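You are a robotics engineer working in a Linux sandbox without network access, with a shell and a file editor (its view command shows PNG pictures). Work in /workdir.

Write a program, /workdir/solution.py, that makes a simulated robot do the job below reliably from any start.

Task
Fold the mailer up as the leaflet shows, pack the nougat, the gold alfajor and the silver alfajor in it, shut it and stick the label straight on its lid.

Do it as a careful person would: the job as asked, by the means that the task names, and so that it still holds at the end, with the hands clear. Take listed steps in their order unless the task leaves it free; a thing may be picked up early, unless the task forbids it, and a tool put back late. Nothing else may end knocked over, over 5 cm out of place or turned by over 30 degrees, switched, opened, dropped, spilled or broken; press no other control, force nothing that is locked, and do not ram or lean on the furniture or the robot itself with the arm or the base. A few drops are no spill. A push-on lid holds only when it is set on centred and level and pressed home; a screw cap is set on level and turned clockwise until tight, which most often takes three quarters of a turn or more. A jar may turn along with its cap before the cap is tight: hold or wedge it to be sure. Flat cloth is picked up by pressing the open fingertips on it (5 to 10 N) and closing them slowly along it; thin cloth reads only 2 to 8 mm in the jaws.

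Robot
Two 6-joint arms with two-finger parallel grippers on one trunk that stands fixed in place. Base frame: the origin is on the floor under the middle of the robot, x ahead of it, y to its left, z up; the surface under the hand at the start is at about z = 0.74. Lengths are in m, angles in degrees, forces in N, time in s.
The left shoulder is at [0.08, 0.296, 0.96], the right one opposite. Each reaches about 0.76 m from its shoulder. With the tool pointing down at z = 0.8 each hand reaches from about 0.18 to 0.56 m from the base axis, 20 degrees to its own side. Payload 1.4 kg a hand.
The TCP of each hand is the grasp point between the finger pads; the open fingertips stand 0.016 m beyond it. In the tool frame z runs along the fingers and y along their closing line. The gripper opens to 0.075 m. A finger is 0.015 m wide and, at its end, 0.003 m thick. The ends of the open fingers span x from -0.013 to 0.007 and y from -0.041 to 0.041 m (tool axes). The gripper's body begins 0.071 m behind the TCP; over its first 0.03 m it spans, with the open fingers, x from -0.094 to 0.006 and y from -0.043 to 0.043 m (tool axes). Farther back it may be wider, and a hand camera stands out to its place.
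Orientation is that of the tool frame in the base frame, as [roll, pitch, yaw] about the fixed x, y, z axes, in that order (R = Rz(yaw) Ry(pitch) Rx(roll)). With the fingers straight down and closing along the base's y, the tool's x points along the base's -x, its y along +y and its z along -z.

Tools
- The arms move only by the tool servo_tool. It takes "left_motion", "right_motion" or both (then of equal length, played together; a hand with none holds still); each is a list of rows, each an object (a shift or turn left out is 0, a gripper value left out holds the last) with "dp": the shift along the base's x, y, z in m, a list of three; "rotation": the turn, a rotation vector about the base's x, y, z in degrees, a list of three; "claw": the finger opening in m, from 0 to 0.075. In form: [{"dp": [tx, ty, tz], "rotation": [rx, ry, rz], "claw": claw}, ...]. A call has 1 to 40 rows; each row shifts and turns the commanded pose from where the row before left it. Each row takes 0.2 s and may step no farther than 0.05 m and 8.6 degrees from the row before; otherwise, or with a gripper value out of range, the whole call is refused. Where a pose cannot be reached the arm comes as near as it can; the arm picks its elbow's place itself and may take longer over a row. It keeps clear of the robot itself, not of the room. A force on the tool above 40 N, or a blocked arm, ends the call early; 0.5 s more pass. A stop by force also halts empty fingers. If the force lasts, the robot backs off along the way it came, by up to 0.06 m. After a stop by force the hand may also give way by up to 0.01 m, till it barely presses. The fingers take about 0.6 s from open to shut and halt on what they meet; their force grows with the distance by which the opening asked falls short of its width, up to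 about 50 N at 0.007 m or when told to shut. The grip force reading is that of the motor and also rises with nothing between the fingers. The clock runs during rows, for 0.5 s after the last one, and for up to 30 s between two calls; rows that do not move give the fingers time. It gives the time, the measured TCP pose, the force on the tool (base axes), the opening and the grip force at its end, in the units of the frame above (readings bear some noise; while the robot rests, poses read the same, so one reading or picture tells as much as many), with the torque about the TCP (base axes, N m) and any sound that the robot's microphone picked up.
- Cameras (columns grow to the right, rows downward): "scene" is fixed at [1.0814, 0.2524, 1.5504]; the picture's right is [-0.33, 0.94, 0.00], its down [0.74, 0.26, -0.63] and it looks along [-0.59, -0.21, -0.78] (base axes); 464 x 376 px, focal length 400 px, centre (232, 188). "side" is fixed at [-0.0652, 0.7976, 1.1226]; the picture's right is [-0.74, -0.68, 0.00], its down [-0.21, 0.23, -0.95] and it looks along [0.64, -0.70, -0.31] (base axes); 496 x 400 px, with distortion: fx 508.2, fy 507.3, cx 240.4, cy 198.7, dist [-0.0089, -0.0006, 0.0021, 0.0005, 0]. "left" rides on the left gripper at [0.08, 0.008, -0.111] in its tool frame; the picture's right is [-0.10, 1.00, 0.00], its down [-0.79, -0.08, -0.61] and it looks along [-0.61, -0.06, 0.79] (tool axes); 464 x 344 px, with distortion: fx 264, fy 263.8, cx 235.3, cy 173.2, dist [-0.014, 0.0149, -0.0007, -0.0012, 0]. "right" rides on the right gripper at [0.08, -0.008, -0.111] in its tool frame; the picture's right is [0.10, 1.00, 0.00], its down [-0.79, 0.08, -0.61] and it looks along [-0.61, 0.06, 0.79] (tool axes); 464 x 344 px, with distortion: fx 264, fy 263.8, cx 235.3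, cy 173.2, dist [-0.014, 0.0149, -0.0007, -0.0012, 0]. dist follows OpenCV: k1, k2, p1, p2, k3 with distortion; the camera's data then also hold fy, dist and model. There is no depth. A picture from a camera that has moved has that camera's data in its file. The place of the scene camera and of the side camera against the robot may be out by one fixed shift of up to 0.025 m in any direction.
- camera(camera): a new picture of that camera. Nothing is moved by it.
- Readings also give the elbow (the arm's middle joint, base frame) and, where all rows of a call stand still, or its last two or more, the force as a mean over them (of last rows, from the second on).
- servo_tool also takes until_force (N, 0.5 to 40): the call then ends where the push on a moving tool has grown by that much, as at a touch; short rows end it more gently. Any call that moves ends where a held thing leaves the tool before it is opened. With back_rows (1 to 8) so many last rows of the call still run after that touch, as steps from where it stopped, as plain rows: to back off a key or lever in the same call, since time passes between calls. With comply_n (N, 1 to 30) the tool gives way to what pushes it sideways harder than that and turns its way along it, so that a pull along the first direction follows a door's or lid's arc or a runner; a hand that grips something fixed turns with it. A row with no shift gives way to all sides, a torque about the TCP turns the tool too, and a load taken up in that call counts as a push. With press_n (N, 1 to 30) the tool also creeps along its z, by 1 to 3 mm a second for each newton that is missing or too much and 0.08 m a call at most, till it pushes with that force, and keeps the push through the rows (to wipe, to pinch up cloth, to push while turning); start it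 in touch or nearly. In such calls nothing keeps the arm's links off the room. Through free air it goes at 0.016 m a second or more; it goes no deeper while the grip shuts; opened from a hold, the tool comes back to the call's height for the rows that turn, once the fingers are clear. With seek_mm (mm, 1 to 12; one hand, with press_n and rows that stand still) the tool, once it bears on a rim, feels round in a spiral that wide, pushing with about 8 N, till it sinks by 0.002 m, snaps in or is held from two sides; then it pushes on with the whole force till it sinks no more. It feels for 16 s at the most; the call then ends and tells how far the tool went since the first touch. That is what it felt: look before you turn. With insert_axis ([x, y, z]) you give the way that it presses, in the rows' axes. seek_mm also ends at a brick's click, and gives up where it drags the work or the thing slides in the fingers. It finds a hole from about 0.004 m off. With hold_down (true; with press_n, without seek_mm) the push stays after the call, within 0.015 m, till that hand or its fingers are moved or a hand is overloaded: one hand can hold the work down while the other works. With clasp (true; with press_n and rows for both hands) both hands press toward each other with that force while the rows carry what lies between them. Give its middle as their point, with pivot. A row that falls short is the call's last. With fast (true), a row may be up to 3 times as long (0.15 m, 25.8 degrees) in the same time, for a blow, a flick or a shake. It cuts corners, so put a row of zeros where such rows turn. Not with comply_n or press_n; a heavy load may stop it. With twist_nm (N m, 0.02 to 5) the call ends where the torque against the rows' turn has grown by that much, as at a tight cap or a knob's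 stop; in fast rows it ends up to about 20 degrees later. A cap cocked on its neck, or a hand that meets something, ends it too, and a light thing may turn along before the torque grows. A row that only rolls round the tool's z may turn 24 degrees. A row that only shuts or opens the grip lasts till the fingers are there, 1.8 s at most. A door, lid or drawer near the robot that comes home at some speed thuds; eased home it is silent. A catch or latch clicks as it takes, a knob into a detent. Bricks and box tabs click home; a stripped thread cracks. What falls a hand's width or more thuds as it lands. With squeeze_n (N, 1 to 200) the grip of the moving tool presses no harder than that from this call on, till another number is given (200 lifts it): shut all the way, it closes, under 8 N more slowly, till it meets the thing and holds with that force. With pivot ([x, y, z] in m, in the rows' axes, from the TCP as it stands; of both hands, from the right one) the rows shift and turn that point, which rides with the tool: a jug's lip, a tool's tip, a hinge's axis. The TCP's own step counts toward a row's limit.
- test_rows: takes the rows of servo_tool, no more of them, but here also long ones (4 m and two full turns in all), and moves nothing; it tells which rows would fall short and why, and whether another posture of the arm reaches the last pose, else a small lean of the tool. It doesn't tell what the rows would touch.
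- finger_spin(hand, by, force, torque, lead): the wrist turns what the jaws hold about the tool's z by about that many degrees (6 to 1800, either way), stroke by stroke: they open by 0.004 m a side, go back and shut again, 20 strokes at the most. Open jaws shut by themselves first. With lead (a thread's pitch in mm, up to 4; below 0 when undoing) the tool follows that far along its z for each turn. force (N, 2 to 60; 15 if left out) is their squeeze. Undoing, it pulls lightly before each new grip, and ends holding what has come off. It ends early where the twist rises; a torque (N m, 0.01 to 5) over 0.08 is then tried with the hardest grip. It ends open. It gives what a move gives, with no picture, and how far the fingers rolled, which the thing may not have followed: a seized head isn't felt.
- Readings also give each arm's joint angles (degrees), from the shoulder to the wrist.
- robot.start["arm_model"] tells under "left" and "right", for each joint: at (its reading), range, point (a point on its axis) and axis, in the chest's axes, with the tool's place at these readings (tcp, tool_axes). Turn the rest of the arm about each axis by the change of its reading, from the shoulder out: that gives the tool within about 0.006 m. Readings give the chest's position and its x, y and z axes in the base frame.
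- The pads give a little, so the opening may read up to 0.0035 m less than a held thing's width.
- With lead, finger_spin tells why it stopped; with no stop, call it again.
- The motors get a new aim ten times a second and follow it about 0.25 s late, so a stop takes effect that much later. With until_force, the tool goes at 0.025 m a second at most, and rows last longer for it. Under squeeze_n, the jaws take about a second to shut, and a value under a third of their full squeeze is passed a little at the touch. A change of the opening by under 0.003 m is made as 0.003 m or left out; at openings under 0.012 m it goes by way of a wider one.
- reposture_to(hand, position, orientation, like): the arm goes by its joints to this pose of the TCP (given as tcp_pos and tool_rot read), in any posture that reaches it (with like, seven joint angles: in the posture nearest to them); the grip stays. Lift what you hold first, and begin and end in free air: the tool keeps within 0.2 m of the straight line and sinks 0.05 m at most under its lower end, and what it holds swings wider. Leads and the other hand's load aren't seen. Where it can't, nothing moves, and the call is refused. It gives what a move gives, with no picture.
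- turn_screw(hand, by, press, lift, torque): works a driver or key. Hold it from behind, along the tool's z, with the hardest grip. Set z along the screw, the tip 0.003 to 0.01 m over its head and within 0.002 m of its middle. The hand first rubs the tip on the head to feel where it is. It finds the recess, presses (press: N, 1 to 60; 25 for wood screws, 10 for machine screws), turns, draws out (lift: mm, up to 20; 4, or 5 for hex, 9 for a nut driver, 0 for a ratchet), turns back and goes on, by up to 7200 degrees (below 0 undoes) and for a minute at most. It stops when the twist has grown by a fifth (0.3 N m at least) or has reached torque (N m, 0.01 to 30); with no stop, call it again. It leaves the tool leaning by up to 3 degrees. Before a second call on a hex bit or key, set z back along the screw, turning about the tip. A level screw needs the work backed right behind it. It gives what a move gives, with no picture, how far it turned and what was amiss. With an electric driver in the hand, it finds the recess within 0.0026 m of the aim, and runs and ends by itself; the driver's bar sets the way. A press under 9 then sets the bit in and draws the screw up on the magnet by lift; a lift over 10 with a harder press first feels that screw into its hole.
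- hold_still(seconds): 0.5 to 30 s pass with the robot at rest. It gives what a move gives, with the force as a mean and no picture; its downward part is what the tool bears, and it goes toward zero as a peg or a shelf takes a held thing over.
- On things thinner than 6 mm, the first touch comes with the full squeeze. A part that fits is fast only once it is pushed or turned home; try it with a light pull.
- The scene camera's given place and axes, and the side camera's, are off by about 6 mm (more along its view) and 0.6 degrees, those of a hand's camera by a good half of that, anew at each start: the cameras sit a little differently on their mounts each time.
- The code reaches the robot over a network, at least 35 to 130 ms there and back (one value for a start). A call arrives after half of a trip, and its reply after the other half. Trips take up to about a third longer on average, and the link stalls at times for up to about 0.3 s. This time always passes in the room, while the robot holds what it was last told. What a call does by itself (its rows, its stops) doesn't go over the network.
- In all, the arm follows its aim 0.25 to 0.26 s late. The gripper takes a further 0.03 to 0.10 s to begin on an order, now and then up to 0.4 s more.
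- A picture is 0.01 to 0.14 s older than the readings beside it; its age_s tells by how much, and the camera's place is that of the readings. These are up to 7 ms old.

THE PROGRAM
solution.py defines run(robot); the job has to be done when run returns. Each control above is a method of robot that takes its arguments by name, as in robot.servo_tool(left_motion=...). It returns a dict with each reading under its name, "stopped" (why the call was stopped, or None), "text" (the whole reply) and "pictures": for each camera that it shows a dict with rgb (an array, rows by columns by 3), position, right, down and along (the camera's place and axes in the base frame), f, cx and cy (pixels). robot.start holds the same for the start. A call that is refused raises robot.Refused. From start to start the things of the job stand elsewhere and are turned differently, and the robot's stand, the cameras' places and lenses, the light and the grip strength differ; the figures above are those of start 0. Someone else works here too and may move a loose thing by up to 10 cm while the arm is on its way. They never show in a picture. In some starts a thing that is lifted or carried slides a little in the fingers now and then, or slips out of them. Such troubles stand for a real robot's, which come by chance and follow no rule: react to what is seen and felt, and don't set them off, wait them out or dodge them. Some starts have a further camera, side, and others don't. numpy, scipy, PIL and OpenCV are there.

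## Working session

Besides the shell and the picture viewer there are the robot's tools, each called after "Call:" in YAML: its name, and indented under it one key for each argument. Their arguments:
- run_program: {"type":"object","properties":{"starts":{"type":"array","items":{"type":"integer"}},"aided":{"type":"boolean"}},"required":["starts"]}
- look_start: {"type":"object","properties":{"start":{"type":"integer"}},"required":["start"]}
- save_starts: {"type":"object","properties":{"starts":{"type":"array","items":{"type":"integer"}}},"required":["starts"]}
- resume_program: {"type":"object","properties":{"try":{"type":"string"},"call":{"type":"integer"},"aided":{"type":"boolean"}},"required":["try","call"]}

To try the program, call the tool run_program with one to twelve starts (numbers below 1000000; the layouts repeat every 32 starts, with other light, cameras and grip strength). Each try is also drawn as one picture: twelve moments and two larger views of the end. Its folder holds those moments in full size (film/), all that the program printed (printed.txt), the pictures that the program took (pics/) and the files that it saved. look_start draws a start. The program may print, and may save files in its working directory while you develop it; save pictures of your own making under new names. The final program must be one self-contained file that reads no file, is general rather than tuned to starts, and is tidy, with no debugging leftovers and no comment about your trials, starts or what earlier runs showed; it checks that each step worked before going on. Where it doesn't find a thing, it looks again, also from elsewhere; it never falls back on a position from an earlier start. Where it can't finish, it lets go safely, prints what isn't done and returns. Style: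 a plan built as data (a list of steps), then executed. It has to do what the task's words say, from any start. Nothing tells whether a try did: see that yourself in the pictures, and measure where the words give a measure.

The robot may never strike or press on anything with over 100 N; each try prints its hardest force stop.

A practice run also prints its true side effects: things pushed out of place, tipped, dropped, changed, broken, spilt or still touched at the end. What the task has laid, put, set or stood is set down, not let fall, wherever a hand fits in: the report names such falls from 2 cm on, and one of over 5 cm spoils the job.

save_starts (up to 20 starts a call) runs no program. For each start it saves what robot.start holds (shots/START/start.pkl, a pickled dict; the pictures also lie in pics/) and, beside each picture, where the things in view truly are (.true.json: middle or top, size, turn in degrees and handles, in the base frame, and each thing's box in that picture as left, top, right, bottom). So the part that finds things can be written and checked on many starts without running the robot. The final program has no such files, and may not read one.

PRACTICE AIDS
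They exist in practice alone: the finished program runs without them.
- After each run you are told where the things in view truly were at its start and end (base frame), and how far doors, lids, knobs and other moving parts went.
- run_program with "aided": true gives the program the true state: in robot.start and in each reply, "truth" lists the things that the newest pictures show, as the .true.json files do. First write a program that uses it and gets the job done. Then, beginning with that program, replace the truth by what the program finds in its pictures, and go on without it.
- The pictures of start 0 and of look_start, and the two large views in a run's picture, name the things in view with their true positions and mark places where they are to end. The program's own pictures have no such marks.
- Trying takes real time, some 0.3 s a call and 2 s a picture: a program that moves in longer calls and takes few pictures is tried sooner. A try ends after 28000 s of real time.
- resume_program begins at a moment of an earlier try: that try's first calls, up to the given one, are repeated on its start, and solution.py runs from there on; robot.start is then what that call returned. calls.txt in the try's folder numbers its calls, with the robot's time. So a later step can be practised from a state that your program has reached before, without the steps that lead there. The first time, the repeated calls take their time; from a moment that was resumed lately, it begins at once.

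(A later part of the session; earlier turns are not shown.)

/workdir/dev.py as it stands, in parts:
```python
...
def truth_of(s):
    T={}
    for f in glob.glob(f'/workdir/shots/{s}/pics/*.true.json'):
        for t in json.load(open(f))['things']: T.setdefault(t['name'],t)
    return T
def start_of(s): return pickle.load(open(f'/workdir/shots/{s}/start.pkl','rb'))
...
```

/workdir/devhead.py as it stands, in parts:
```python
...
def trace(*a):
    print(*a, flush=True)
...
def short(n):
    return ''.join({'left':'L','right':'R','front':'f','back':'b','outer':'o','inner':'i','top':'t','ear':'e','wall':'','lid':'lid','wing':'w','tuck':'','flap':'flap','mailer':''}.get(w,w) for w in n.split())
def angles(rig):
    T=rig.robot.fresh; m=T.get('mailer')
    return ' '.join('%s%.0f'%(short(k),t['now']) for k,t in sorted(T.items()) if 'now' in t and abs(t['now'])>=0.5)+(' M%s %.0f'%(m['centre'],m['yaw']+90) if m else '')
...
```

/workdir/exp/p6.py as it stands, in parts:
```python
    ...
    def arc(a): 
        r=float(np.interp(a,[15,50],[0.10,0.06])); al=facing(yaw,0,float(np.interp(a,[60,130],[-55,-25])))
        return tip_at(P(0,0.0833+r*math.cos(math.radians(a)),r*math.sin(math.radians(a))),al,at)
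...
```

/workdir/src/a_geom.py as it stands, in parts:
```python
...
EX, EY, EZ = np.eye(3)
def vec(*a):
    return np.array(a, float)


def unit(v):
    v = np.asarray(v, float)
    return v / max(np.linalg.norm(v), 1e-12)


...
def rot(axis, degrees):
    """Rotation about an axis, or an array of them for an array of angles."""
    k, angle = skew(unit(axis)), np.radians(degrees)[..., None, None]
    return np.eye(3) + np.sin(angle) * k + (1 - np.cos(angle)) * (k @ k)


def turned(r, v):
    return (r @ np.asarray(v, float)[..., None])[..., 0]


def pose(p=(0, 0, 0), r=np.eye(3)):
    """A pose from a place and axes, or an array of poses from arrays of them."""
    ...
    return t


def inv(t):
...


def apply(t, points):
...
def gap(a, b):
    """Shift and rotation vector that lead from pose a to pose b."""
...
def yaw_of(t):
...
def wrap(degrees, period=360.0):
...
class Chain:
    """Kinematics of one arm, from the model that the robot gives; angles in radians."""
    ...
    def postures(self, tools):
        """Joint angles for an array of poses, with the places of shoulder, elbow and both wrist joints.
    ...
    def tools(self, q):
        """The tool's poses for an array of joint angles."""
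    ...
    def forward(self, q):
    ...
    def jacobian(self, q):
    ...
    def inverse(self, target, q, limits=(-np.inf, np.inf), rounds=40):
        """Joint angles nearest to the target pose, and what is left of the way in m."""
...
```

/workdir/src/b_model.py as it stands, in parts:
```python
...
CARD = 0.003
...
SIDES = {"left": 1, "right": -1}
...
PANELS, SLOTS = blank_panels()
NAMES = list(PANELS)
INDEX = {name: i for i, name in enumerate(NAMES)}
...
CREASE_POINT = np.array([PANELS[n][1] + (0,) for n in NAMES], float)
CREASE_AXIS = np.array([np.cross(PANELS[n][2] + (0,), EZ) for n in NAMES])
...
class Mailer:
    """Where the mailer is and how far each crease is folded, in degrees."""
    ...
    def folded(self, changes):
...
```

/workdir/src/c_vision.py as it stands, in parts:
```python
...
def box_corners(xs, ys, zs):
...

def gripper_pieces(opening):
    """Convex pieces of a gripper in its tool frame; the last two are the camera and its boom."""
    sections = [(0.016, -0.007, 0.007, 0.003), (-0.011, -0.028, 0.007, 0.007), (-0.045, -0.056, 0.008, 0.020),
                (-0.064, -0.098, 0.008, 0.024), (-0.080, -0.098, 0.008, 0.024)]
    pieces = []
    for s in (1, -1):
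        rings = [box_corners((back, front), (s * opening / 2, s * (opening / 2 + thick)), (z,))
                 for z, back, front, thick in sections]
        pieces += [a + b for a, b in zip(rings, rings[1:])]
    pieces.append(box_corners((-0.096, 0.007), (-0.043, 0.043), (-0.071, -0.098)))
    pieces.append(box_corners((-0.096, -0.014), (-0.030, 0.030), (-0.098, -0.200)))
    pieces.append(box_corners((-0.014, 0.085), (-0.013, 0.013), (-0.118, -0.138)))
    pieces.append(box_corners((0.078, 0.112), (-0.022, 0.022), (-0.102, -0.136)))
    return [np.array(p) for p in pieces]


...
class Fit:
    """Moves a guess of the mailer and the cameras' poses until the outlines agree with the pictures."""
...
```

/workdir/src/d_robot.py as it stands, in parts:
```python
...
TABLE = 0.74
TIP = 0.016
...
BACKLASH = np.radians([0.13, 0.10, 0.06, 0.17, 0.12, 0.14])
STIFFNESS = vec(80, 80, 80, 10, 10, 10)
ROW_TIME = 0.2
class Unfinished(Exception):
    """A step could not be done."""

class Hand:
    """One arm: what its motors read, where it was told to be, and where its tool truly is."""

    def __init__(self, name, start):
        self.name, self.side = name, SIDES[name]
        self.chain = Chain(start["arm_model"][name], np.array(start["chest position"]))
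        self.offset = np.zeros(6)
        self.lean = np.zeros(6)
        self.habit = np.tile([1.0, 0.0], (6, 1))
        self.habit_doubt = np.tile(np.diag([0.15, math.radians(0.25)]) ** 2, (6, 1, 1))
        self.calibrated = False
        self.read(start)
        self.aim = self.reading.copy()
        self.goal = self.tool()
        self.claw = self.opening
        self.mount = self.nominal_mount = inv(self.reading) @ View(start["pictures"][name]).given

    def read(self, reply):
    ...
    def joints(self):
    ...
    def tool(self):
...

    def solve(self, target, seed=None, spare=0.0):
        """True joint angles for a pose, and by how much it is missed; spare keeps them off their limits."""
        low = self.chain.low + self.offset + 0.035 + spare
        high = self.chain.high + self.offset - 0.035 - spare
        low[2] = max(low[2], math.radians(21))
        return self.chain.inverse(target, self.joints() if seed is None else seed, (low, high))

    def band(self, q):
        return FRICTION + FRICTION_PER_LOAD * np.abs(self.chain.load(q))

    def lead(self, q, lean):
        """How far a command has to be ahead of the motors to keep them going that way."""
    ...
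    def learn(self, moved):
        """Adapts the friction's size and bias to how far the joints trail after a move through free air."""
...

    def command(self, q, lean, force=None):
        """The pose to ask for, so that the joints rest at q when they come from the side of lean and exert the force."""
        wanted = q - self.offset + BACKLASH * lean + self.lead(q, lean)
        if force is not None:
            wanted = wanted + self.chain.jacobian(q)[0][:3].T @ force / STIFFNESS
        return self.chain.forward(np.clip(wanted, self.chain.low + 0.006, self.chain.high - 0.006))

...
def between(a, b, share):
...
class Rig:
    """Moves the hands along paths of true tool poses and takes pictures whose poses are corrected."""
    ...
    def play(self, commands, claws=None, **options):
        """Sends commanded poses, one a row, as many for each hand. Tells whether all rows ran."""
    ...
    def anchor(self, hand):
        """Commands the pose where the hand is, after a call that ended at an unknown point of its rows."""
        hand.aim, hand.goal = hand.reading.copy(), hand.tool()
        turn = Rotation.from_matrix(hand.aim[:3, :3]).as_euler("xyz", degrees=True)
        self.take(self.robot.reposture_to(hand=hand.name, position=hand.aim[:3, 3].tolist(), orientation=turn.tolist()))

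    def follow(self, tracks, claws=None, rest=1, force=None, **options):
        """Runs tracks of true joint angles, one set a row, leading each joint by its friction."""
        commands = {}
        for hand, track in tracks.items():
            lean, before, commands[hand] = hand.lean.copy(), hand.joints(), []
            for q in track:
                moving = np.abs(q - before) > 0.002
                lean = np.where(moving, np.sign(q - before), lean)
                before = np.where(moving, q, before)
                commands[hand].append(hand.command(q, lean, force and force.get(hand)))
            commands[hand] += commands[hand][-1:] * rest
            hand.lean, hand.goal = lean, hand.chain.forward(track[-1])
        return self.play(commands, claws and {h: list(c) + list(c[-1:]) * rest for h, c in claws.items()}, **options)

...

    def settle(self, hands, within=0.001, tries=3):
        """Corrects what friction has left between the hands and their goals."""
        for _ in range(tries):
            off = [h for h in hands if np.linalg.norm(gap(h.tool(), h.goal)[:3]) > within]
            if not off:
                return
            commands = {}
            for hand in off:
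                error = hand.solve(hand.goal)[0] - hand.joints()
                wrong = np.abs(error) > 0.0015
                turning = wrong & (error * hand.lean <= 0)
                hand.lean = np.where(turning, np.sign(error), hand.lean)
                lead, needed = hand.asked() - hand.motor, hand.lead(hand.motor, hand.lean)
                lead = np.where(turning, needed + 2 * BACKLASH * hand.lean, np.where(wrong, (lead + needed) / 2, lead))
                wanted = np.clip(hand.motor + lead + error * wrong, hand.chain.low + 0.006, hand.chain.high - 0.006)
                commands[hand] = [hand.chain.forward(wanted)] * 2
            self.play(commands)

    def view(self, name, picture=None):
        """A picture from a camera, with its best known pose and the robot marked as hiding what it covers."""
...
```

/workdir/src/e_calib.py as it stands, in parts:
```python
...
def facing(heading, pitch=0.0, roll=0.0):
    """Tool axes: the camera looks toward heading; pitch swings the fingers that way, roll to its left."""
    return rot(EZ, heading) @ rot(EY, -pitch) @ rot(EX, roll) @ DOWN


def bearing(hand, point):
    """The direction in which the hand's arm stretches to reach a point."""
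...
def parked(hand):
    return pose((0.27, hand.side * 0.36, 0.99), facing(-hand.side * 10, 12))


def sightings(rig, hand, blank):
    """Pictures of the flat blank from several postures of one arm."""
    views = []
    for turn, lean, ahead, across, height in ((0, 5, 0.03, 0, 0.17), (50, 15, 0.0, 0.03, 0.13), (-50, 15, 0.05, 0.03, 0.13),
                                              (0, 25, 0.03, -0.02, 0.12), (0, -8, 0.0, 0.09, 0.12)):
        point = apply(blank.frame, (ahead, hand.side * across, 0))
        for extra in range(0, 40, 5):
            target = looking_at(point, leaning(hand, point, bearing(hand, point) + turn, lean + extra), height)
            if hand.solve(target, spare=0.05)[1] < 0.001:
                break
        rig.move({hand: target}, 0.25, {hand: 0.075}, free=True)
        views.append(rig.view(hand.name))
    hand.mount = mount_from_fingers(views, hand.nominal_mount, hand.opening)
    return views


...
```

View /workdir/v/a.png

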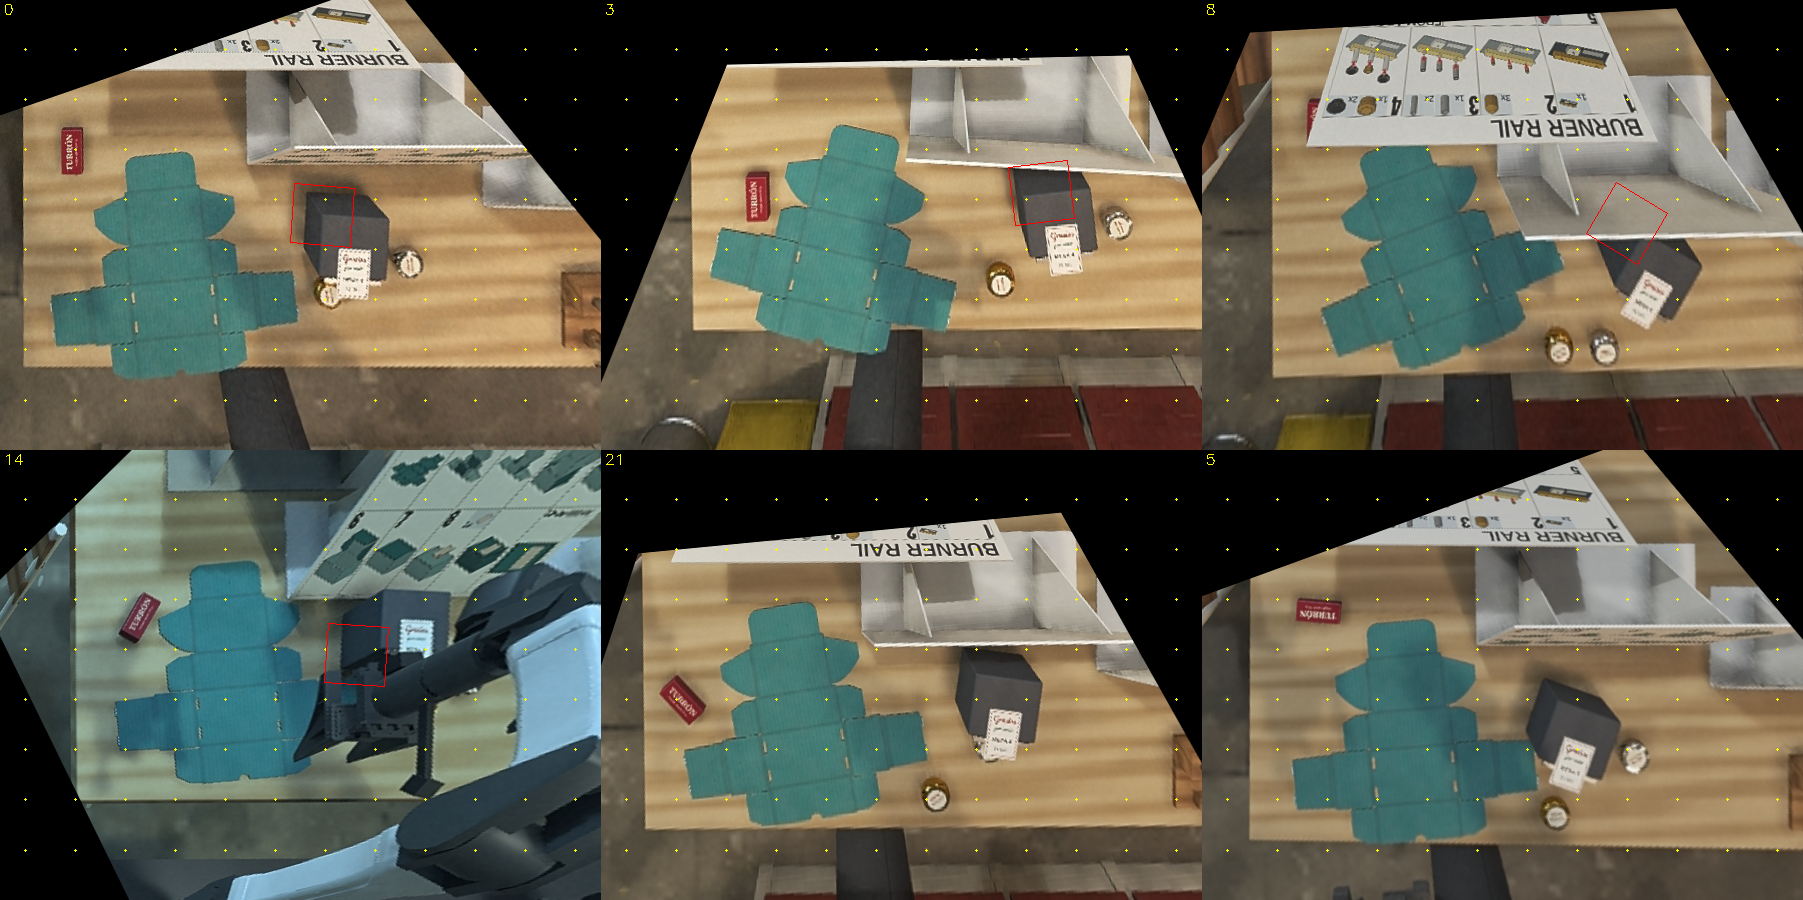

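```bash
cd /workdir && python3 - <<'E'
s=open('src/d_robot.py').read()
s=s.replace('''class Hand:
    """One arm''','''class Stop:
    """A point of a hand's path: its pose, jaw opening and the force it exerts, with the mailer's shape at that
    moment and the things that the fingers may touch. The pose may be an array of candidates."""

    def __init__(self, tool, claw=None, force=(0, 0, 0), mailer=None, touch=(), tag=""):
        self.tool, self.claw, self.force = tool, claw, np.asarray(force, float)
        self.mailer, self.touch, self.tag = mailer, touch, tag

    def but(self, shift=(0, 0, 0), **changes):
        other = copy.copy(self)
        other.__dict__.update(changes)
        other.tool = pose(other.tool[..., :3, 3] + shift, other.tool[..., :3, :3])
        return other


def tagged(stops, *tags):
    return [stop for stop in stops if stop.tag in tags]


class Hand:
    """One arm''')
s=s.replace("        self.claw = self.opening\n","        self.claw, self.force = self.opening, np.zeros(3)\n")
a=s.index('    def solve(self'); b=s.index('    def band(self')
s=s[:a]+'''    def limits(self, spare=0.0):
        low = self.chain.low + self.offset + 0.035
        low[2] = max(low[2], math.radians(21))
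        return low + spare, self.chain.high + self.offset - 0.035 - spare

    def solve(self, target, seed=None, spare=0.0):
        """True joint angles for a pose, and by how much it is missed; spare keeps them off their limits."""
        limits = self.limits(spare)
        return self.chain.inverse(target, np.clip(self.chain.postures(target)[0], *limits) if seed is None else seed, limits)

'''+s[b:]
s=s.replace('''    def command(self, q, lean, force=None):''','''    def command(self, q, lean, force):''').replace('''        wanted = q - self.offset + BACKLASH * lean + self.lead(q, lean)
        if force is not None:
            wanted = wanted + self.chain.jacobian(q)[0][:3].T @ force / STIFFNESS
''','''        wanted = q - self.offset + BACKLASH * lean + self.lead(q, lean) + self.chain.jacobian(q)[0][:3].T @ force / STIFFNESS
''')
a=s.index('    def follow(self'); b=s.index('    def settle(self')
s=s[:a]+'''    def follow(self, tracks, rest=1, **options):
        """Runs tracks of rows (true joint angles, opening, force), leading each joint by its friction."""
        commands, claws = {}, {}
        for hand, track in tracks.items():
            track = track + track[-1:] * rest
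            lean, before, commands[hand] = hand.lean.copy(), hand.joints(), []
            for q, _, force in track:
                moving = np.abs(q - before) > 0.002
                lean = np.where(moving, np.sign(q - before), lean)
                before = np.where(moving, q, before)
                commands[hand].append(hand.command(q, lean, force))
            claws[hand] = [claw for _, claw, _ in track]
            hand.lean, hand.goal, hand.force = lean, hand.chain.forward(track[-1][0]), track[-1][2]
        return self.play(commands, claws, **options)

    def move(self, paths, speed=0.12, free=False, **options):
        """Takes each hand through its stops: on straight lines, or by its joints where free."""
        paths = {hand: path if isinstance(path, list) else [path] for hand, path in paths.items()}
        legs = max(len(path) for path in paths.values())
        tracks = {hand: [] for hand in paths}
        at = {}
        for hand in paths:
            begin = hand.goal if hand.force.any() else hand.tool()
            at[hand] = (Stop(begin, hand.claw, hand.force), hand.solve(begin, hand.joints())[0])
        for leg in range(legs):
            ends, count = {}, 1
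            for hand, path in paths.items():
                (begin, q), end = at[hand], path[min(leg, len(path) - 1)]
                q_end, miss = hand.solve(end.tool, None if free else q)
                if miss > 0.002:  #dev
                    trace("miss", hand.name, round(miss, 4), np.degrees(q_end).round())  #dev
                ends[hand] = (end.but(claw=begin.claw if end.claw is None else end.claw), q_end)
                way = gap(begin.tool, end.tool)
                way = max(np.linalg.norm(way[:3]), 0.2 * np.linalg.norm(way[3:]), 0.2 * np.abs(q_end - q).max())
                count = max(count, math.ceil(way / (speed * ROW_TIME)), math.ceil(np.linalg.norm(end.force - begin.force) / 4))
            shares = np.arange(1, count + 1) / count
            if leg == legs - 1 and speed > 0.05:
                shares = np.r_[shares[:-1], 1 - 0.45 / count, 1 - 0.12 / count, 1]
            for hand in paths:
                (begin, q), (end, q_end) = at[hand], ends[hand]
                for share in shares:
                    q = at[hand][1] + (q_end - at[hand][1]) * share if free else hand.solve(between(begin.tool, end.tool, share), q)[0]
                    tracks[hand].append((q, begin.claw + (end.claw - begin.claw) * share, begin.force + (end.force - begin.force) * share))
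                at[hand] = (end, q)
        done = self.follow(tracks, **options)
        if done and free:
            for hand, track in tracks.items():
                hand.learn(np.abs(track[-1][0] - track[-6:][0][0]) > 0.03)
        return done

    def wait(self, seconds):
        self.take(self.robot.hold_still(seconds=seconds))

'''+s[b:]
s=s.replace("error = hand.solve(hand.goal)[0] - hand.joints()","error = hand.solve(hand.goal, hand.joints())[0] - hand.joints()")
s=s.replace("hand.aim, hand.goal = hand.reading.copy(), hand.tool()","hand.aim, hand.goal, hand.force = hand.reading.copy(), hand.tool(), np.zeros(3)")
open('src/d_robot.py','w').write(s)
s=open('src/e_calib.py').read()
s=s.replace("rig.move({hand: target}, 0.25, {hand: 0.075}, free=True)","rig.move({hand: Stop(target, 0.075)}, 0.25, free=True)")
s=s.replace('''    return pose((0.27, hand.side * 0.36, 0.99), facing(-hand.side * 10, 12))''','''    return Stop(pose((0.27, hand.side * 0.36, 0.99), facing(-hand.side * 10, 12)))''')
s=s.replace("rot(EY, -pitch)","rot(EY, np.negative(pitch))")
open('src/e_calib.py','w').write(s)
E
cat > src/f_plan.py <<'E'


# ---------------------------------------------------------------- keeping clear

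def gripper_balls():
    """Balls that fill the shut gripper: centres in the tool frame, radii, and the side of the finger (or 0)."""
    balls = []
    heights, backs, fronts, thicknesses = np.array(FINGER_SECTIONS)[::-1].T
    for z in (0.0145, 0.009, 0.002, -0.007, -0.018, -0.031, -0.046, -0.066):
        back, front, radius = (np.interp(z, heights, part) for part in (backs, fronts, thicknesses / 2))
        for x in np.linspace(back + radius, front - radius, 2 if z > -0.01 else 3 if z > -0.05 else 4):
            balls += [(x, s * radius, z, radius, s) for s in (1, -1)]
    balls += [(x, y, -0.085, 0.016, 0) for x in (-0.083, -0.045, -0.007) for y in (-0.029, 0.029)]
    balls += [(-0.044, 0, -0.12, 0.035, 0), (-0.044, 0, -0.166, 0.04, 0), (0.015, 0, -0.128, 0.016, 0), (0.055, 0, -0.128, 0.016, 0)]
    balls += [(0.095, y, -0.119, 0.022, 0) for y in (-0.008, 0.008)]
    balls = np.array(balls)
    return balls[:, :3], balls[:, 3], balls[:, 4]


BALL_CENTRE, BALL_RADIUS, BALL_SIDE = gripper_balls()
ARM_BALLS = np.array([(0, 0, 1, 0), (0, 0.25, 0.75, 0), (0, 0.5, 0.5, 0), (0, 0.75, 0.25, 0), (0, 1, 0, 0)])
RADII = np.r_[BALL_RADIUS, 0.045, 0.04, 0.04, 0.045, 0.055]
ON_FINGER = np.r_[BALL_SIDE != 0, np.zeros(len(ARM_BALLS), bool)]
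ROOM = np.r_[np.clip(0.2 * (np.linalg.norm(BALL_CENTRE - EZ * TIP, axis=1) - 0.007), 0, 0.016), [0.02] * len(ARM_BALLS)]
COARSE = (RADII > 0.009) | (np.arange(len(RADII)) % 6 < 2)
PANEL_LOW, PANEL_HIGH = (np.array([(*pick(PANELS[n][3], axis=0), z) for n in NAMES]) for pick, z in ((np.min, -CARD / 2), (np.max, CARD / 2)))
TRUNK = (pose((0, 0, 0.7)), vec(0.09, 0.09, 0.3))


def solids_of(mailer):
    """The panels that stand off the table, as boxes by name: pose and half sizes."""
    poses = mailer.poses()
    return {name: (poses[i] @ pose((PANEL_LOW[i] + PANEL_HIGH[i]) / 2), (PANEL_HIGH[i] - PANEL_LOW[i]) / 2)
            for i, name in enumerate(NAMES) if poses[i, 2, 2] < 0.999 or poses[i, 2, 3] > TABLE + 0.01}


def posed_balls(hand, tools, claw):
    """Centres of an arm's balls for an array of poses, and how far its joints go into their last degrees."""
    q, bones = hand.chain.postures(tools)
    centres = (BALL_CENTRE + np.outer(BALL_SIDE, EY) * claw / 2) @ np.swapaxes(tools[..., :3, :3], -1, -2) + tools[..., None, :3, 3]
    low, high = hand.limits(0.15)
    return np.concatenate([centres, ARM_BALLS @ bones], -2), np.maximum(np.maximum(low - q, q - high), 0) / 0.13


def crowding(centres, solids, touch, extra=0.0):
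    """For each ball, how much of the room it should have is taken: 0 for none, 1 where it runs into something."""
    room = ROOM + extra
    taken = (room - (centres[..., 2] - RADII - TABLE)) / (room + 0.008)
    if solids:
        frames, halves = (np.array(part) for part in zip(*solids.values()))
        axes = frames[:, :3, :3].transpose(1, 2, 0).reshape(3, -1).astype(np.float32)
        origins = np.einsum("bji,bj->ib", frames[:, :3, :3], frames[:, :3, 3]).astype(np.float32)
        beyond = np.abs((centres.astype(np.float32) @ axes).reshape(*centres.shape[:-1], 3, -1) - origins) - halves.T.astype(np.float32)
        distance = np.sqrt((np.maximum(beyond, 0) ** 2).sum(-2)) + np.minimum(beyond.max(-2), 0) - RADII[:, None]
        allowed = ON_FINGER[:, None] & np.array([name in touch for name in solids])
        wanted = np.where(allowed, 0, np.asarray(room)[..., None] + 0.004)
        taken = np.maximum(taken, ((wanted - distance) / (wanted + np.where(allowed, 0.006, 0.001))).max(-1))
    return np.maximum(taken, 0)


def jostling(one, other):
    """The same between the two arms."""
    one, other = one[..., COARSE, :], other[..., COARSE, :]
    squared = (one ** 2).sum(-1)[..., None] + (other ** 2).sum(-1)[..., None, :] - 2 * one @ np.swapaxes(other, -1, -2)
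    distance = np.sqrt(np.maximum(squared, 0)) - RADII[COARSE] - RADII[COARSE, None]
    return np.maximum((0.035 - distance.min(-1)) / 0.027, 0)


def judge(paths, solids):
    """The cost of paths that the hands run together, and their worst tightness: beyond 1 they cannot be run."""
    cost, worst, known = 0, 0, {}
    for k in range(max(len(path) for path in paths.values())):
        stops = {hand: path[min(k, len(path) - 1)] for hand, path in paths.items()}
        mailer = next(path[k].mailer for path in paths.values() if k < len(path) and path[k].mailer)
        around, parts, balls = {**solids, **solids_of(mailer)}, [], []
        for hand, stop in stops.items():
            if id(stop) not in known:
                known[id(stop)] = posed_balls(hand, stop.tool, stop.claw)
            centres, strain = known[id(stop)]
            parts += [strain, crowding(centres, around, stop.touch)]
            balls.append(centres)
        if len(balls) == 2:
            parts.append(jostling(*balls))
        for part in parts:
            cost = cost + part.max(-1) ** 2 + 0.1 * (part ** 2).sum(-1)
            worst = np.maximum(worst, part.max(-1))
        if judge.verbose:  #dev
            trace("  key", k, [s.tag for s in stops.values()], [(round(float(p.max()), 2), int(p.argmax())) for p in parts])  #dev
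    return cost, worst


judge.verbose = False  #dev
RANDOM = np.random.default_rng(1)


def choose(rate, ranges, rounds=6, count=160):
    """The parameters within their ranges that rate best. A range is (low, high) or (low, liked, high)."""
    low, high = (np.array([r[k] for r in ranges.values()], float) for k in (0, -1))
    liked = np.array([r[1] if len(r) == 3 else np.nan for r in ranges.values()])
    trial = RANDOM.uniform(low, high, (2 * count, len(low)))
    for _ in range(rounds):
        cost, worst = rate(dict(zip(ranges, trial.T)))
        cost = cost + np.nansum(((trial - liked) / (high - low + 1e-9)) ** 2, 1)
        order = np.argsort(cost)[:count // 8]
        elite, best = trial[order], (float(cost[order[0]]), float(worst[order[0]]), dict(zip(ranges, trial[order[0]])))
        parents = elite[RANDOM.integers(len(elite), size=(3, count))]
        fresh = (parents[0] + elite[0]) / 2 + 0.6 * (parents[1] - parents[2]) + RANDOM.normal(0, 0.025, parents[0].shape) * (high - low)
        trial = np.vstack([elite[:4], np.clip(fresh, low, high)])
    return best


def route(hand, stop, other, solids):
    """Stops that take a hand to this one by its joints, round everything; None if there is no such way."""
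    begin, end = hand.joints(), hand.solve(stop.tool)[0]
    claw = max(hand.opening, stop.claw or 0)
    still = posed_balls(other, other.tool(), other.opening)[0]
    shares = np.linspace(0, 1, 25)
    blend = np.array([np.interp(shares, (0, 0.33, 0.67, 1), row) for row in np.eye(4)]).T
    extra = 0.015 * np.minimum(np.minimum(shares, 1 - shares) * 5, 1)[:, None]

    def corners(p):
        bulge = np.stack(list(p.values()), -1).reshape(-1, 2, 6)
        return np.linspace(begin, end, 4) + np.pad(bulge, ((0, 0), (1, 1), (0, 0)))

    def tightness(q):
        centres, strain = posed_balls(hand, hand.chain.tools(q), claw)
        taken = np.maximum(crowding(centres, solids, (), extra).max(-1), jostling(centres, still).max(-1))
        return np.maximum(taken, strain.max(-1) * 0.8)

    def rate(p):
        q = corners(p)
        taken = tightness(blend @ q)
        taken = taken - np.maximum(np.maximum(direct[0] * (1 - shares * 8), direct[-1] * (shares * 8 - 7)) - 0.3, 0)
        return (np.maximum(taken, 0) ** 3).sum(1) + 0.15 * np.linalg.norm(np.diff(q, axis=1), axis=2).sum(1), taken[:, 1:-1].max(1)

    direct = tightness(begin + (end - begin) * shares[:, None])
    if direct.max() < 0.25:
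        return [stop]
    for span in (0.3, 0.7):
        cost, worst, p = choose(rate, {k: (-span, 0, span) for k in range(12)}, 6, 48)
        if worst < 0.8:
            return [stop.but(tool=tool) for tool in hand.chain.tools(corners(p)[0, 1:3])] + [stop]
    trace("no route", hand.name, worst, direct.round(1))  #dev
    return None
E
python3 - <<'E'
s=open('/workdir/src/c_vision.py').read()
s=s.replace('''def gripper_pieces(opening):
    """Convex pieces of a gripper in its tool frame; the last two are the camera and its boom."""
    sections = [(0.016, -0.007, 0.007, 0.003), (-0.011, -0.028, 0.007, 0.007), (-0.045, -0.056, 0.008, 0.020),
                (-0.064, -0.098, 0.008, 0.024), (-0.080, -0.098, 0.008, 0.024)]
''','''# A finger's cross sections in the tool frame: z, least x, greatest x, thickness.
FINGER_SECTIONS = [(0.016, -0.007, 0.007, 0.003), (-0.011, -0.028, 0.007, 0.007), (-0.045, -0.056, 0.008, 0.020),
                   (-0.064, -0.098, 0.008, 0.024), (-0.080, -0.098, 0.008, 0.024)]


def gripper_pieces(opening):
    """Convex pieces of a gripper in its tool frame; the last two are the camera and its boom."""
''').replace("for z, back, front, thick in sections]","for z, back, front, thick in FINGER_SECTIONS]")
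open('/workdir/src/c_vision.py','w').write(s)
E
cat > src/g_job.py <<'E'


# ---------------------------------------------------------------- the job's state

class Job:
    """What is known of the mailer and the things round it, and the moves that every step needs."""

    def __init__(self, rig):
        self.rig, self.mailer = rig, None
        self.fixtures = {"trunk": TRUNK}

    def other(self, hand):
        return self.rig.left if hand is self.rig.right else self.rig.right

    def solids(self):
        return dict(self.fixtures)

    def look(self, slack=None, hands=(), shift=0.006, turn=2.0):
        """Brings the mailer's place and creases up to date. The creases in slack may have moved by so much."""
        views = [self.rig.view(name) for name in self.rig.fixed[:1] + [hand.name for hand in hands]]
        loose = {name: 1.5 for name in NAMES[1:] if abs(self.mailer[name]) > 1}
        fit = Fit(views, self.mailer, shift, turn, {**loose, **(slack or {})}).run(16)
        self.mailer = fit.mailer
        report(self, fit)  #dev
        return fit

    def travel(self, stops):
        """Takes the hands to these stops through free air, one after the other."""
        waiting = list(stops)
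        for _ in range(4):
            around = {**self.solids(), **solids_of(self.mailer)}
            for hand in waiting[:]:
                way = route(hand, stops[hand], self.other(hand), around)
                if way:
                    self.rig.move({hand: way}, 0.25, free=True)
                    waiting.remove(hand)
            if not waiting:
                return
            aside = self.other(waiting[0])
            way = route(aside, parked(aside), waiting[0], around)
            if way:
                self.rig.move({aside: way}, 0.25, free=True)
                waiting += [aside] if aside in stops and aside not in waiting else []
        raise Unfinished("no free way for the hands")

    def perform(self, action):
        """Plans an action, takes the hands to its start, looks again and runs it."""
        plans = []
        for way in action.ways(self):
            plans.append((*choose(lambda p: judge(action.script(self, p, *way), self.solids()), action.ranges(self, *way)), way))
            if plans[-1][0] < 1.0:
                break
        cost, worst, p, way = min(plans, key=lambda plan: plan[0])
        show_plan(self, action, plans, cost, worst, p, way)  #dev
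        if worst > 1.3:
            raise Unfinished("the hands cannot get at it")
        self.travel({hand: path[0] for hand, path in action.script(self, p, *way).items()})
        self.look(hands=way[:2])
        action.run(self, action.script(self, p, *way), *way)
E
cat > src/h_fold.py <<'E'


# ---------------------------------------------------------------- holding the mailer

TIP_CORNERS = np.array(box_corners((-0.007, 0.007), (-0.003, 0.003), (TIP,)))
PRESS = vec(0, 0, -9)


def tool_at(point, axes, spot):
    """The pose that puts a spot of the tool at a point."""
    return pose(point - turned(axes, spot), axes)


def foremost(axes, direction, corners=TIP_CORNERS):
    """The spot of the shut fingertips that stands out most in a direction."""
    reach = turned(np.swapaxes(axes, -1, -2), direction) @ corners.T
    weight = np.exp((reach - reach.max(-1, keepdims=True)) / 0.0005)
    return weight @ corners / weight.sum(-1, keepdims=True)


def on_panel(mailer, panel, u, v, w=0.0):
    return apply(mailer.poses()[INDEX[panel]], np.stack(np.broadcast_arrays(u, v, w), -1))


def scaled(amount, direction):
    return np.asarray(amount)[..., None] * direction


class Press:
    """Holds a flat panel down with the shut fingertips."""

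    def __init__(self, panel, us, vs):
        self.panel, self.us, self.vs = panel, us, vs

    def ranges(self, hand):
        return {"hold u": self.us, "hold v": self.vs, "hold heading": (-140, 140), "hold pitch": (-10, 10, 50), "hold roll": (-35, 0, 35)}

    def script(self, mailer, p):
        axes = facing(yaw_of(mailer.frame) + p["hold heading"], p["hold pitch"], p["hold roll"])
        point = on_panel(mailer, self.panel, p["hold u"], p["hold v"], CARD / 2)
        down = Stop(tool_at(point, axes, foremost(axes, -EZ)), 0.0, PRESS, mailer, tag="hold")
        return [down.but(EZ * 0.04, force=np.zeros(3), tag="start"), down]

    def take(self, job, hand, stops):
        job.rig.move({hand: stops[-1].but(EZ * 0.006, force=np.zeros(3))}, 0.08)
        job.rig.move({hand: [stops[-1].but(force=np.zeros(3)), stops[-1]]}, 0.03)

    def leave(self, job, hand, stops):
        job.rig.move({hand: [stops[-1].but(force=np.zeros(3)), stops[-1].but(EZ * 0.01, force=np.zeros(3)), stops[0]]}, 0.08)


class Pinch:
    """Holds an upright panel by its faces, and presses the mailer down with it."""

    def __init__(self, panel, us, vs, shape=None):
        self.panel, self.us, self.vs, self.shape = panel, us, vs, shape or {}

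    def ranges(self, hand):
        return {"hold u": self.us, "hold v": self.vs, "hold pitch": (-15, 15, 55), "hold flip": (-1, 1)}

    def grip(self, mailer, p):
        """The tool's pose with the fingers coming down on the panel's edge."""
        normal = mailer.poses()[INDEX[self.panel], :3, 2]
        down = unit(normal * normal[2] - EZ)
        y = scaled(np.where(p["hold flip"] < 0, -1, 1), normal)
        axes = np.stack(np.broadcast_arrays(np.cross(y, down), y, down), -1) @ rot(EY, np.negative(p["hold pitch"]))
        return tool_at(on_panel(mailer, self.panel, p["hold u"], p["hold v"]), axes, EZ * 0.008)

    def script(self, mailer, p):
        around = Stop(self.grip(mailer, p), 0.03, mailer=mailer, touch=(self.panel,), tag="around")
        shaped = mailer.folded(self.shape)
        carry = shaped.poses()[INDEX[self.panel]] @ inv(mailer.poses()[INDEX[self.panel]])
        return [around.but(around.tool[..., :3, 2] * -0.05, tag="start"), around,
                around.but(tool=carry @ around.tool, claw=CARD, force=PRESS * 0.6, mailer=shaped, tag="hold")]

    def take(self, job, hand, stops):
        job.rig.move({hand: stops[:2]}, 0.08)
        job.rig.settle([hand], 0.0015, 2)
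        job.rig.grip(hand, 0.0)
        job.rig.move({hand: [stops[2].but(claw=0.0, force=np.zeros(3)), stops[2].but(claw=0.0)]}, 0.04)

    def leave(self, job, hand, stops):
        job.rig.move({hand: stops[1].but(claw=0.0)}, 0.04)
        job.rig.grip(hand, 0.03)
        job.rig.move({hand: stops[0]}, 0.08)


# ---------------------------------------------------------------- folding

FULL_FOLD = 140.0
SET_SHARE = 0.6
DWELL = 7.0
EDGE_PUSH = 3.5
TAPER = 9.0


def in_step(hold, work):
    """Paths in which the working hand waits at its start until the hold is taken."""
    return hold, [work[0].but(mailer=stop.mailer, tag="start") for stop in hold] + work[1:]


def catch_edge(job, hand, edge, inward):
    """Sets a fingertip down beside a flat panel and brings it against the edge. Returns its height's correction."""
    rig = job.rig
    beside = edge.but(-inward * 0.007)
    rig.move({hand: beside.but(EZ * 0.007)}, 0.08)
    rig.settle([hand], 0.0015, 2)
    rig.move({hand: beside.but(EZ * -0.002)}, 0.015)
    rise = hand.tool()[2, 3] - edge.tool[2, 3] + 0.0005
    for _ in range(8):
        rig.move({hand: edge.but(inward * 0.008 + EZ * rise)}, 0.015)
        ahead = (hand.tool()[:3, 3] - edge.tool[:3, 3]) @ inward
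        trace("  catch: ahead %.1f rise %.1f z %.1f" % (ahead * 1e3, rise * 1e3, (hand.tool()[2, 3] - edge.tool[2, 3]) * 1e3), hand.push().round(1))  #dev
        if ahead < -0.003:
            rise += 0.0007
        elif ahead > 0.005:
            rig.move({hand: beside.but(EZ * (rise + 0.002))}, 0.03)
            rise -= 0.0012
            rig.move({hand: beside.but(EZ * rise)}, 0.015)
        else:
            break
    return EZ * (hand.tool()[2, 3] - edge.tool[2, 3])


def lift_edge(job, paths, hand, holder):
    """Lifts a flat panel by the friction of a finger's side on its edge. Tells whether the edge came along."""
    rig, hold = job.rig, paths[holder][-1].but(claw=0.0)
    edge, *arc = tagged(paths[hand], "edge", "lift")
    inward = unit(edge.force)
    rise = catch_edge(job, hand, edge.but(force=np.zeros(3)), edge.inward)
    for part in ([edge], arc[:2]):
        rig.move({hand: [stop.but(rise) for stop in part], holder: [hold.but(force=hold.force - stop.force) for stop in part]}, 0.03)
        ahead = (hand.tool()[:3, 3] - part[-1].tool[:3, 3]) @ inward
        trace("  lift: ahead %.1f" % (ahead * 1e3), hand.push().round(1), angles(rig))  #dev
        if hand.push() @ inward < 0.4 * np.linalg.norm(part[-1].force):
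            rig.move({hand: [Stop(hand.tool()).but(EZ * 0.01), paths[hand][0]], holder: hold}, 0.08)
            return False
    rig.move({hand: [stop.but(rise) for stop in arc[2:]], holder: [hold.but(force=hold.force - stop.force) for stop in arc[2:]]}, 0.05)
    return True


class Raise:
    """Lifts a flat panel by its edge and folds it as far as it goes, so that it stays about upright."""

    def __init__(self, panel, length, along, holds):
        self.panel, self.length, self.along, self.holds = panel, length, along, holds

    def ways(self, job):
        ways = []
        for hand in job.rig.hands.values():
            for flip in (1, -1):
                axis = job.mailer.frame[:3, :3] @ CREASE_AXIS[INDEX[self.panel]] * flip
                place = job.mailer.point(self.panel, *CREASE_POINT[INDEX[self.panel]])
                turn = wrap(math.degrees(math.atan2(axis[1], axis[0])) - bearing(hand, place))
                if abs(turn) < 110 and hand.side * CREASE_POINT[INDEX[self.panel], 1] >= 0:
                    ways.append((abs(turn), hand, flip))
        return [(hand, job.other(hand), flip) for _, hand, flip in sorted(ways, key=lambda way: way[0])]

    def ranges(self, job, hand, holder, flip):
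        return {"along": self.along, "pitch": (0, 8, 45), "end pitch": (0, 15, 50), "end roll": (-25, 0, 20), **self.holds.ranges(holder)}

    def script(self, job, p, hand, holder, flip):
        mailer, i = job.mailer.folded({self.panel: 0}), INDEX[self.panel]
        hold = self.holds.script(mailer, p)
        outward = np.array(PANELS[self.panel][2] + (0,), float)
        axis = mailer.frame[:3, :3] @ CREASE_AXIS[i] * flip
        heading = math.degrees(math.atan2(axis[1], axis[0]))
        spot = vec(0.007, -flip * 0.003, TIP)

        def stop(angle, radius, tag, force=(0, 0, 0)):
            shape = mailer.folded({self.panel: max(angle, SET_SHARE * FULL_FOLD * (tag == "back"))})
            share = min(angle / 100, 1)
            axes = facing(heading, p["pitch"] + (p["end pitch"] - p["pitch"]) * share, flip * (TAPER + p["end roll"] * max(angle - 80, 0) / 60))
            local = CREASE_POINT[i] + outward * radius + scaled(p["along"], np.abs(CREASE_AXIS[i])) - EZ * CARD / 2
            point = apply(mailer.folded({self.panel: angle}).poses()[i], local)
            return Stop(tool_at(point, axes, spot), 0.0, force, shape, (self.panel,), tag)

        edge = stop(0, self.length, "edge")
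        aim = hold[-1].tool[..., :3, 3] + hold[-1].tool[..., :3, 2] * TIP - edge.tool[..., :3, 3] - turned(edge.tool[..., :3, :3], spot)
        edge.inward = mailer.frame[:3, :3] @ -outward
        push = aim * (1, 1, 0) / np.linalg.norm(aim[..., :2], axis=-1, keepdims=True) * EDGE_PUSH
        edge.force = push
        inner = self.length - 0.017
        work = [edge.but(EZ * 0.04 - edge.inward * 0.007, force=np.zeros(3), tag="start"), edge]
        work += [stop(angle, self.length, "lift", push * share) for angle, share in ((10, 1), (25, 0.9), (45, 0.6), (65, 0.3), (85, 0.15))]
        for angle, force in ((90, 0.6), (110, 1.0), (125, 1.5), (FULL_FOLD, 3.0)):
            normal = mailer.folded({self.panel: angle}).poses()[i, :3, 2]
            work.append(stop(angle, inner, "over", normal * force))
        work += [stop(angle, inner, "back") for angle in (110, 85, 65)]
        work.append(work[-1].but(EZ * 0.05))
        return dict(zip((holder, hand), in_step(hold, work)))

    def run(self, job, paths, hand, holder, flip):
        rig = job.rig
        self.holds.take(job, holder, paths[holder])
        if lift_edge(job, paths, hand, holder):
            rig.move({hand: tagged(paths[hand], "over"), holder: paths[holder][-1]}, 0.05)
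            trace("  over", angles(rig), hand.push().round(1))  #dev
            rig.wait(DWELL)
            rig.move({hand: tagged(paths[hand], "back")}, 0.08)
            job.mailer = job.mailer.folded({self.panel: SET_SHARE * FULL_FOLD})
        self.holds.leave(job, holder, paths[holder])
        job.look({self.panel: 15}, [hand])
E
python3 - <<'E'
s=open('/workdir/src/d_robot.py').read()
s=s.replace('''    def wait(self, seconds):''','''    def grip(self, hand, opening, **options):
        """Moves the jaws alone."""
        self.play({hand: [hand.aim] * 3}, {hand: [opening] * 3}, **options)

    def wait(self, seconds):''')
open('/workdir/src/d_robot.py','w').write(s)
E
cat >> devhead.py <<'E'
TRUE_NAME={'front':'mailer front wall','back':'mailer back wall','lid':'mailer lid','flap':'mailer tuck flap'}
for _s in SIDES: TRUE_NAME.update({f'{_s} front ear':f'mailer {_s} front ear',f'{_s} back ear':f'mailer {_s} back ear',f'{_s} outer':f'mailer {_s} outer wall',f'{_s} top':f'mailer {_s} wall top',f'{_s} inner':f'mailer {_s} inner wall',f'{_s} wing':f'mailer {_s} lid wing'})
def true_pose(m): return pose([*m['centre'][:2],0.7415],rot(EZ,m['yaw']+90))
def report(job,fit):
    T=job.rig.robot.fresh; M=job.mailer; out=''
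    if 'mailer' in T and hasattr(job,'to_mine'):
        g=gap(job.to_mine@true_pose(T['mailer']),M.frame); out='err %.1f %.1f %.1f'%(g[0]*1e3,g[1]*1e3,math.degrees(g[5]))
    for n in NAMES[1:]:
        t=T.get(TRUE_NAME[n],{}).get('now')
        if abs(M[n])>1 or (t and abs(t)>1.5): out+=' %s %.0f/%s'%(short(TRUE_NAME[n]),M[n],'?' if t is None else '%.0f'%t)
    trace('  look',fit.agreement,out)
def show_plan(job,action,plans,cost,worst,p,way):
    trace('PLAN',type(action).__name__,getattr(action,'panel',''),[getattr(w,'name',w) for w in way],'cost %.2f worst %.2f'%(cost,worst),len(plans),' '.join('%s=%.3g'%kv for kv in p.items()),'call',getattr(job.rig.robot,'n',0))
    if worst>0.8:
        judge.verbose=True; judge(action.script(job,p,*way),job.solids()); judge.verbose=False
def true_fixtures(job,T):
    job.to_mine=X=job.mailer.frame@inv(true_pose(T['mailer']))
    for n in ('label feeder','label','nougat','gold alfajor','silver alfajor'):
        if n in T: job.fixtures[n]=(X@pose(T[n]['centre'],rot(EZ,T[n]['yaw'])),np.array(T[n]['size'])/2)
def upgrade(rig):
    for h in rig.hands.values():
        c=Chain(rig.robot.start['arm_model'][h.name],np.array(rig.robot.start['chest position'])) if 'arm_model' in rig.robot.start else None
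        if not hasattr(h,'force'): h.force=np.zeros(3)
E
cat > exp/steps.py <<'E'
STEPS=[Raise("front",0.0724,(-0.06,0.06),Press("base",(-0.01,0.025),(-0.07,0.07))),
       Raise("left back ear",0.0488,(0.075,0.085,0.098),Press("back",(0.065,0.11),(-0.07,0.0))),
       Raise("right back ear",0.0488,(0.075,0.085,0.098),Press("back",(0.065,0.11),(0.0,0.07)))]
E
cat > exp/offline.py <<'E'
exec(open('/workdir/dev.py').read()); exec(open('/workdir/exp/steps.py').read())
def fake_job(s):
    st=start_of(s); T=truth_of(s)
    class R: start=st; Refused=Exception
    rig=Rig(R()); job=Job(rig); job.mailer=Mailer(true_pose(T['mailer'])); true_fixtures(job,T); return job
def plan_of(job,action):
    plans=[]
    for way in action.ways(job):
        plans.append((*choose(lambda p: judge(action.script(job, p, *way), job.solids()), action.ranges(job, *way)), way))
        if plans[-1][0] < 1.0: break
    cost, worst, p, way = min(plans, key=lambda plan: plan[0]); return plans,cost,worst,p,way
if __name__=='__main__':
  for s in map(int,sys.argv[1:]):
    job=fake_job(s); print('start',s,job.mailer.frame[:2,3],round(yaw_of(job.mailer.frame)))
    for a in STEPS:
        t=time.time(); plans,cost,worst,p,way=plan_of(job,a); show_plan(job,a,plans,cost,worst,p,way); print('   %.1fs'%(time.time()-t))
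        job.mailer=a.script(job,p,*way)[way[0]][-1].mailer
E
python3 exp/offline.py 14 0
```

```text
start 14 [0.456 0.097] 5
PLAN Raise front ['right', 'left', 1] cost 0.98 worst 0.60 1 along=-0.0562 pitch=9.3 end pitch=25.8 end roll=-16.5 hold u=0.0214 hold v=0.0422 hold heading=-30.4 hold pitch=4.57 hold roll=-11 call 0
   3.6s
PLAN Raise left back ear ['left', 'right', 1] cost 1.09 worst 0.61 1 along=0.0833 pitch=12.8 end pitch=13.3 end roll=-15.4 hold u=0.0695 hold v=-0.0581 hold heading=72.4 hold pitch=34.4 hold roll=-15 call 0
   3.1s
PLAN Raise right back ear ['right', 'left', -1] cost 9.35 worst 1.43 1 along=0.075 pitch=24.6 end pitch=31.3 end roll=-8.16 hold u=0.0818 hold v=0.0306 hold heading=8.04 hold pitch=-0.227 hold roll=-11.8 call 0
  key 0 ['start', 'start'] [(0.0, 0), (0.0, 0), (0.0, 0), (0.0, 0), (0.0, 0)]
  key 1 ['hold', 'start'] [(0.0, 0), (0.0, 0), (0.0, 0), (0.0, 0), (0.0, 0)]
  key 2 ['hold', 'edge'] [(0.0, 0), (0.0, 0), (0.0, 0), (1.43, 53), (0.0, 0)]
  key 3 ['hold', 'lift'] [(0.0, 0), (0.0, 0), (0.0, 0), (1.1, 53), (0.0, 0)]
  key 4 ['hold', 'lift'] [(0.0, 0), (0.0, 0), (0.0, 0), (0.62, 53), (0.0, 0)]
  key 5 ['hold', 'lift'] [(0.0, 0), (0.0, 0), (0.0, 0), (0.13, 53), (0.0, 0)]
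  key 6 ['hold', 'lift'] [(0.0, 0), (0.0, 0), (0.0, 0), (0.0, 0), (0.0, 0)]
  key 7 ['hold', 'lift'] [(0.0, 0), (0.0, 0), (0.0, 0), (0.0, 0), (0.0, 0)]
  key 8 ['hold', 'over'] [(0.0, 0), (0.0, 0), (0.0, 0), (0.66, 10), (0.0, 0)]
  key 9 ['hold', 'over'] [(0.0, 0), (0.0, 0), (0.0, 0), (0.66, 53), (0.0, 0)]
  key 10 ['hold', 'over'] [(0.0, 0), (0.0, 0), (0.0, 0), (0.8, 53), (0.03, 28)]
  key 11 ['hold', 'over'] [(0.0, 0), (0.0, 0), (0.0, 0), (1.02, 53), (0.18, 28)]
  key 12 ['hold', 'back'] [(0.0, 0), (0.0, 0), (0.0, 0), (0.66, 53), (0.0, 0)]
  key 13 ['hold', 'back'] [(0.0, 0), (0.0, 0), (0.0, 0), (0.56, 4), (0.0, 0)]
  key 14 ['hold', 'back'] [(0.0, 0), (0.0, 0), (0.0, 0), (0.58, 53), (0.0, 0)]
  key 15 ['hold', 'back'] [(0.0, 0), (0.0, 0), (0.22, 2), (0.0, 0), (0.0, 0)]
   3.4s
start 0 [0.406 0.216] 6
PLAN Raise front ['right', 'left', 1] cost 1.08 worst 0.61 2 along=-0.0575 pitch=15.7 end pitch=40.2 end roll=3.99 hold u=0.025 hold v=0.0627 hold heading=-26.2 hold pitch=6.19 hold roll=-3.97 call 0
   6.3s
PLAN Raise left back ear ['left', 'right', 1] cost 1.05 worst 0.62 1 along=0.0856 pitch=12.2 end pitch=8.17 end roll=2.75 hold u=0.0774 hold v=-0.0458 hold heading=132 hold pitch=25.1 hold roll=-27.7 call 0
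   2.7s
PLAN Raise right back ear ['right', 'left', -1] cost 23.02 worst 1.28 1 along=0.075 pitch=39.2 end pitch=48.3 end roll=-14.5 hold u=0.0787 hold v=0.0317 hold heading=-17 hold pitch=-0.45 hold roll=-7.07 call 0
  key 0 ['start', 'start'] [(0.0, 0), (0.0, 0), (0.0, 0), (1.0, 53), (0.0, 0)]
  key 1 ['hold', 'start'] [(0.0, 0), (0.0, 0), (0.0, 0), (1.0, 53), (0.0, 0)]
  key 2 ['hold', 'edge'] [(0.0, 0), (0.0, 0), (0.0, 0), (1.21, 53), (0.0, 0)]
  key 3 ['hold', 'lift'] [(0.0, 0), (0.0, 0), (0.0, 0), (1.2, 53), (0.0, 0)]
  key 4 ['hold', 'lift'] [(0.0, 0), (0.0, 0), (0.0, 0), (1.2, 53), (0.0, 0)]
  key 5 ['hold', 'lift'] [(0.0, 0), (0.0, 0), (0.0, 0), (1.19, 53), (0.0, 0)]
  key 6 ['hold', 'lift'] [(0.0, 0), (0.0, 0), (0.0, 0), (1.13, 53), (0.0, 0)]
  key 7 ['hold', 'lift'] [(0.0, 0), (0.0, 0), (0.0, 0), (1.07, 53), (0.0, 0)]
  key 8 ['hold', 'over'] [(0.0, 0), (0.0, 0), (0.0, 0), (0.99, 53), (0.0, 0)]
  key 9 ['hold', 'over'] [(0.0, 0), (0.0, 0), (0.0, 0), (0.91, 53), (0.0, 0)]
  key 10 ['hold', 'over'] [(0.0, 0), (0.0, 0), (0.0, 0), (1.0, 51), (0.0, 0)]
  key 11 ['hold', 'over'] [(0.0, 0), (0.0, 0), (0.0, 0), (1.28, 51), (0.0, 0)]
  key 12 ['hold', 'back'] [(0.0, 0), (0.0, 0), (0.0, 0), (0.91, 53), (0.0, 0)]
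  key 13 ['hold', 'back'] [(0.0, 0), (0.0, 0), (0.0, 0), (1.02, 53), (0.0, 0)]
  key 14 ['hold', 'back'] [(0.0, 0), (0.0, 0), (0.0, 0), (1.09, 53), (0.0, 0)]
  key 15 ['hold', 'back'] [(0.0, 0), (0.0, 0), (0.1, 2), (0.02, 53), (0.0, 0)]
   3.2s
```

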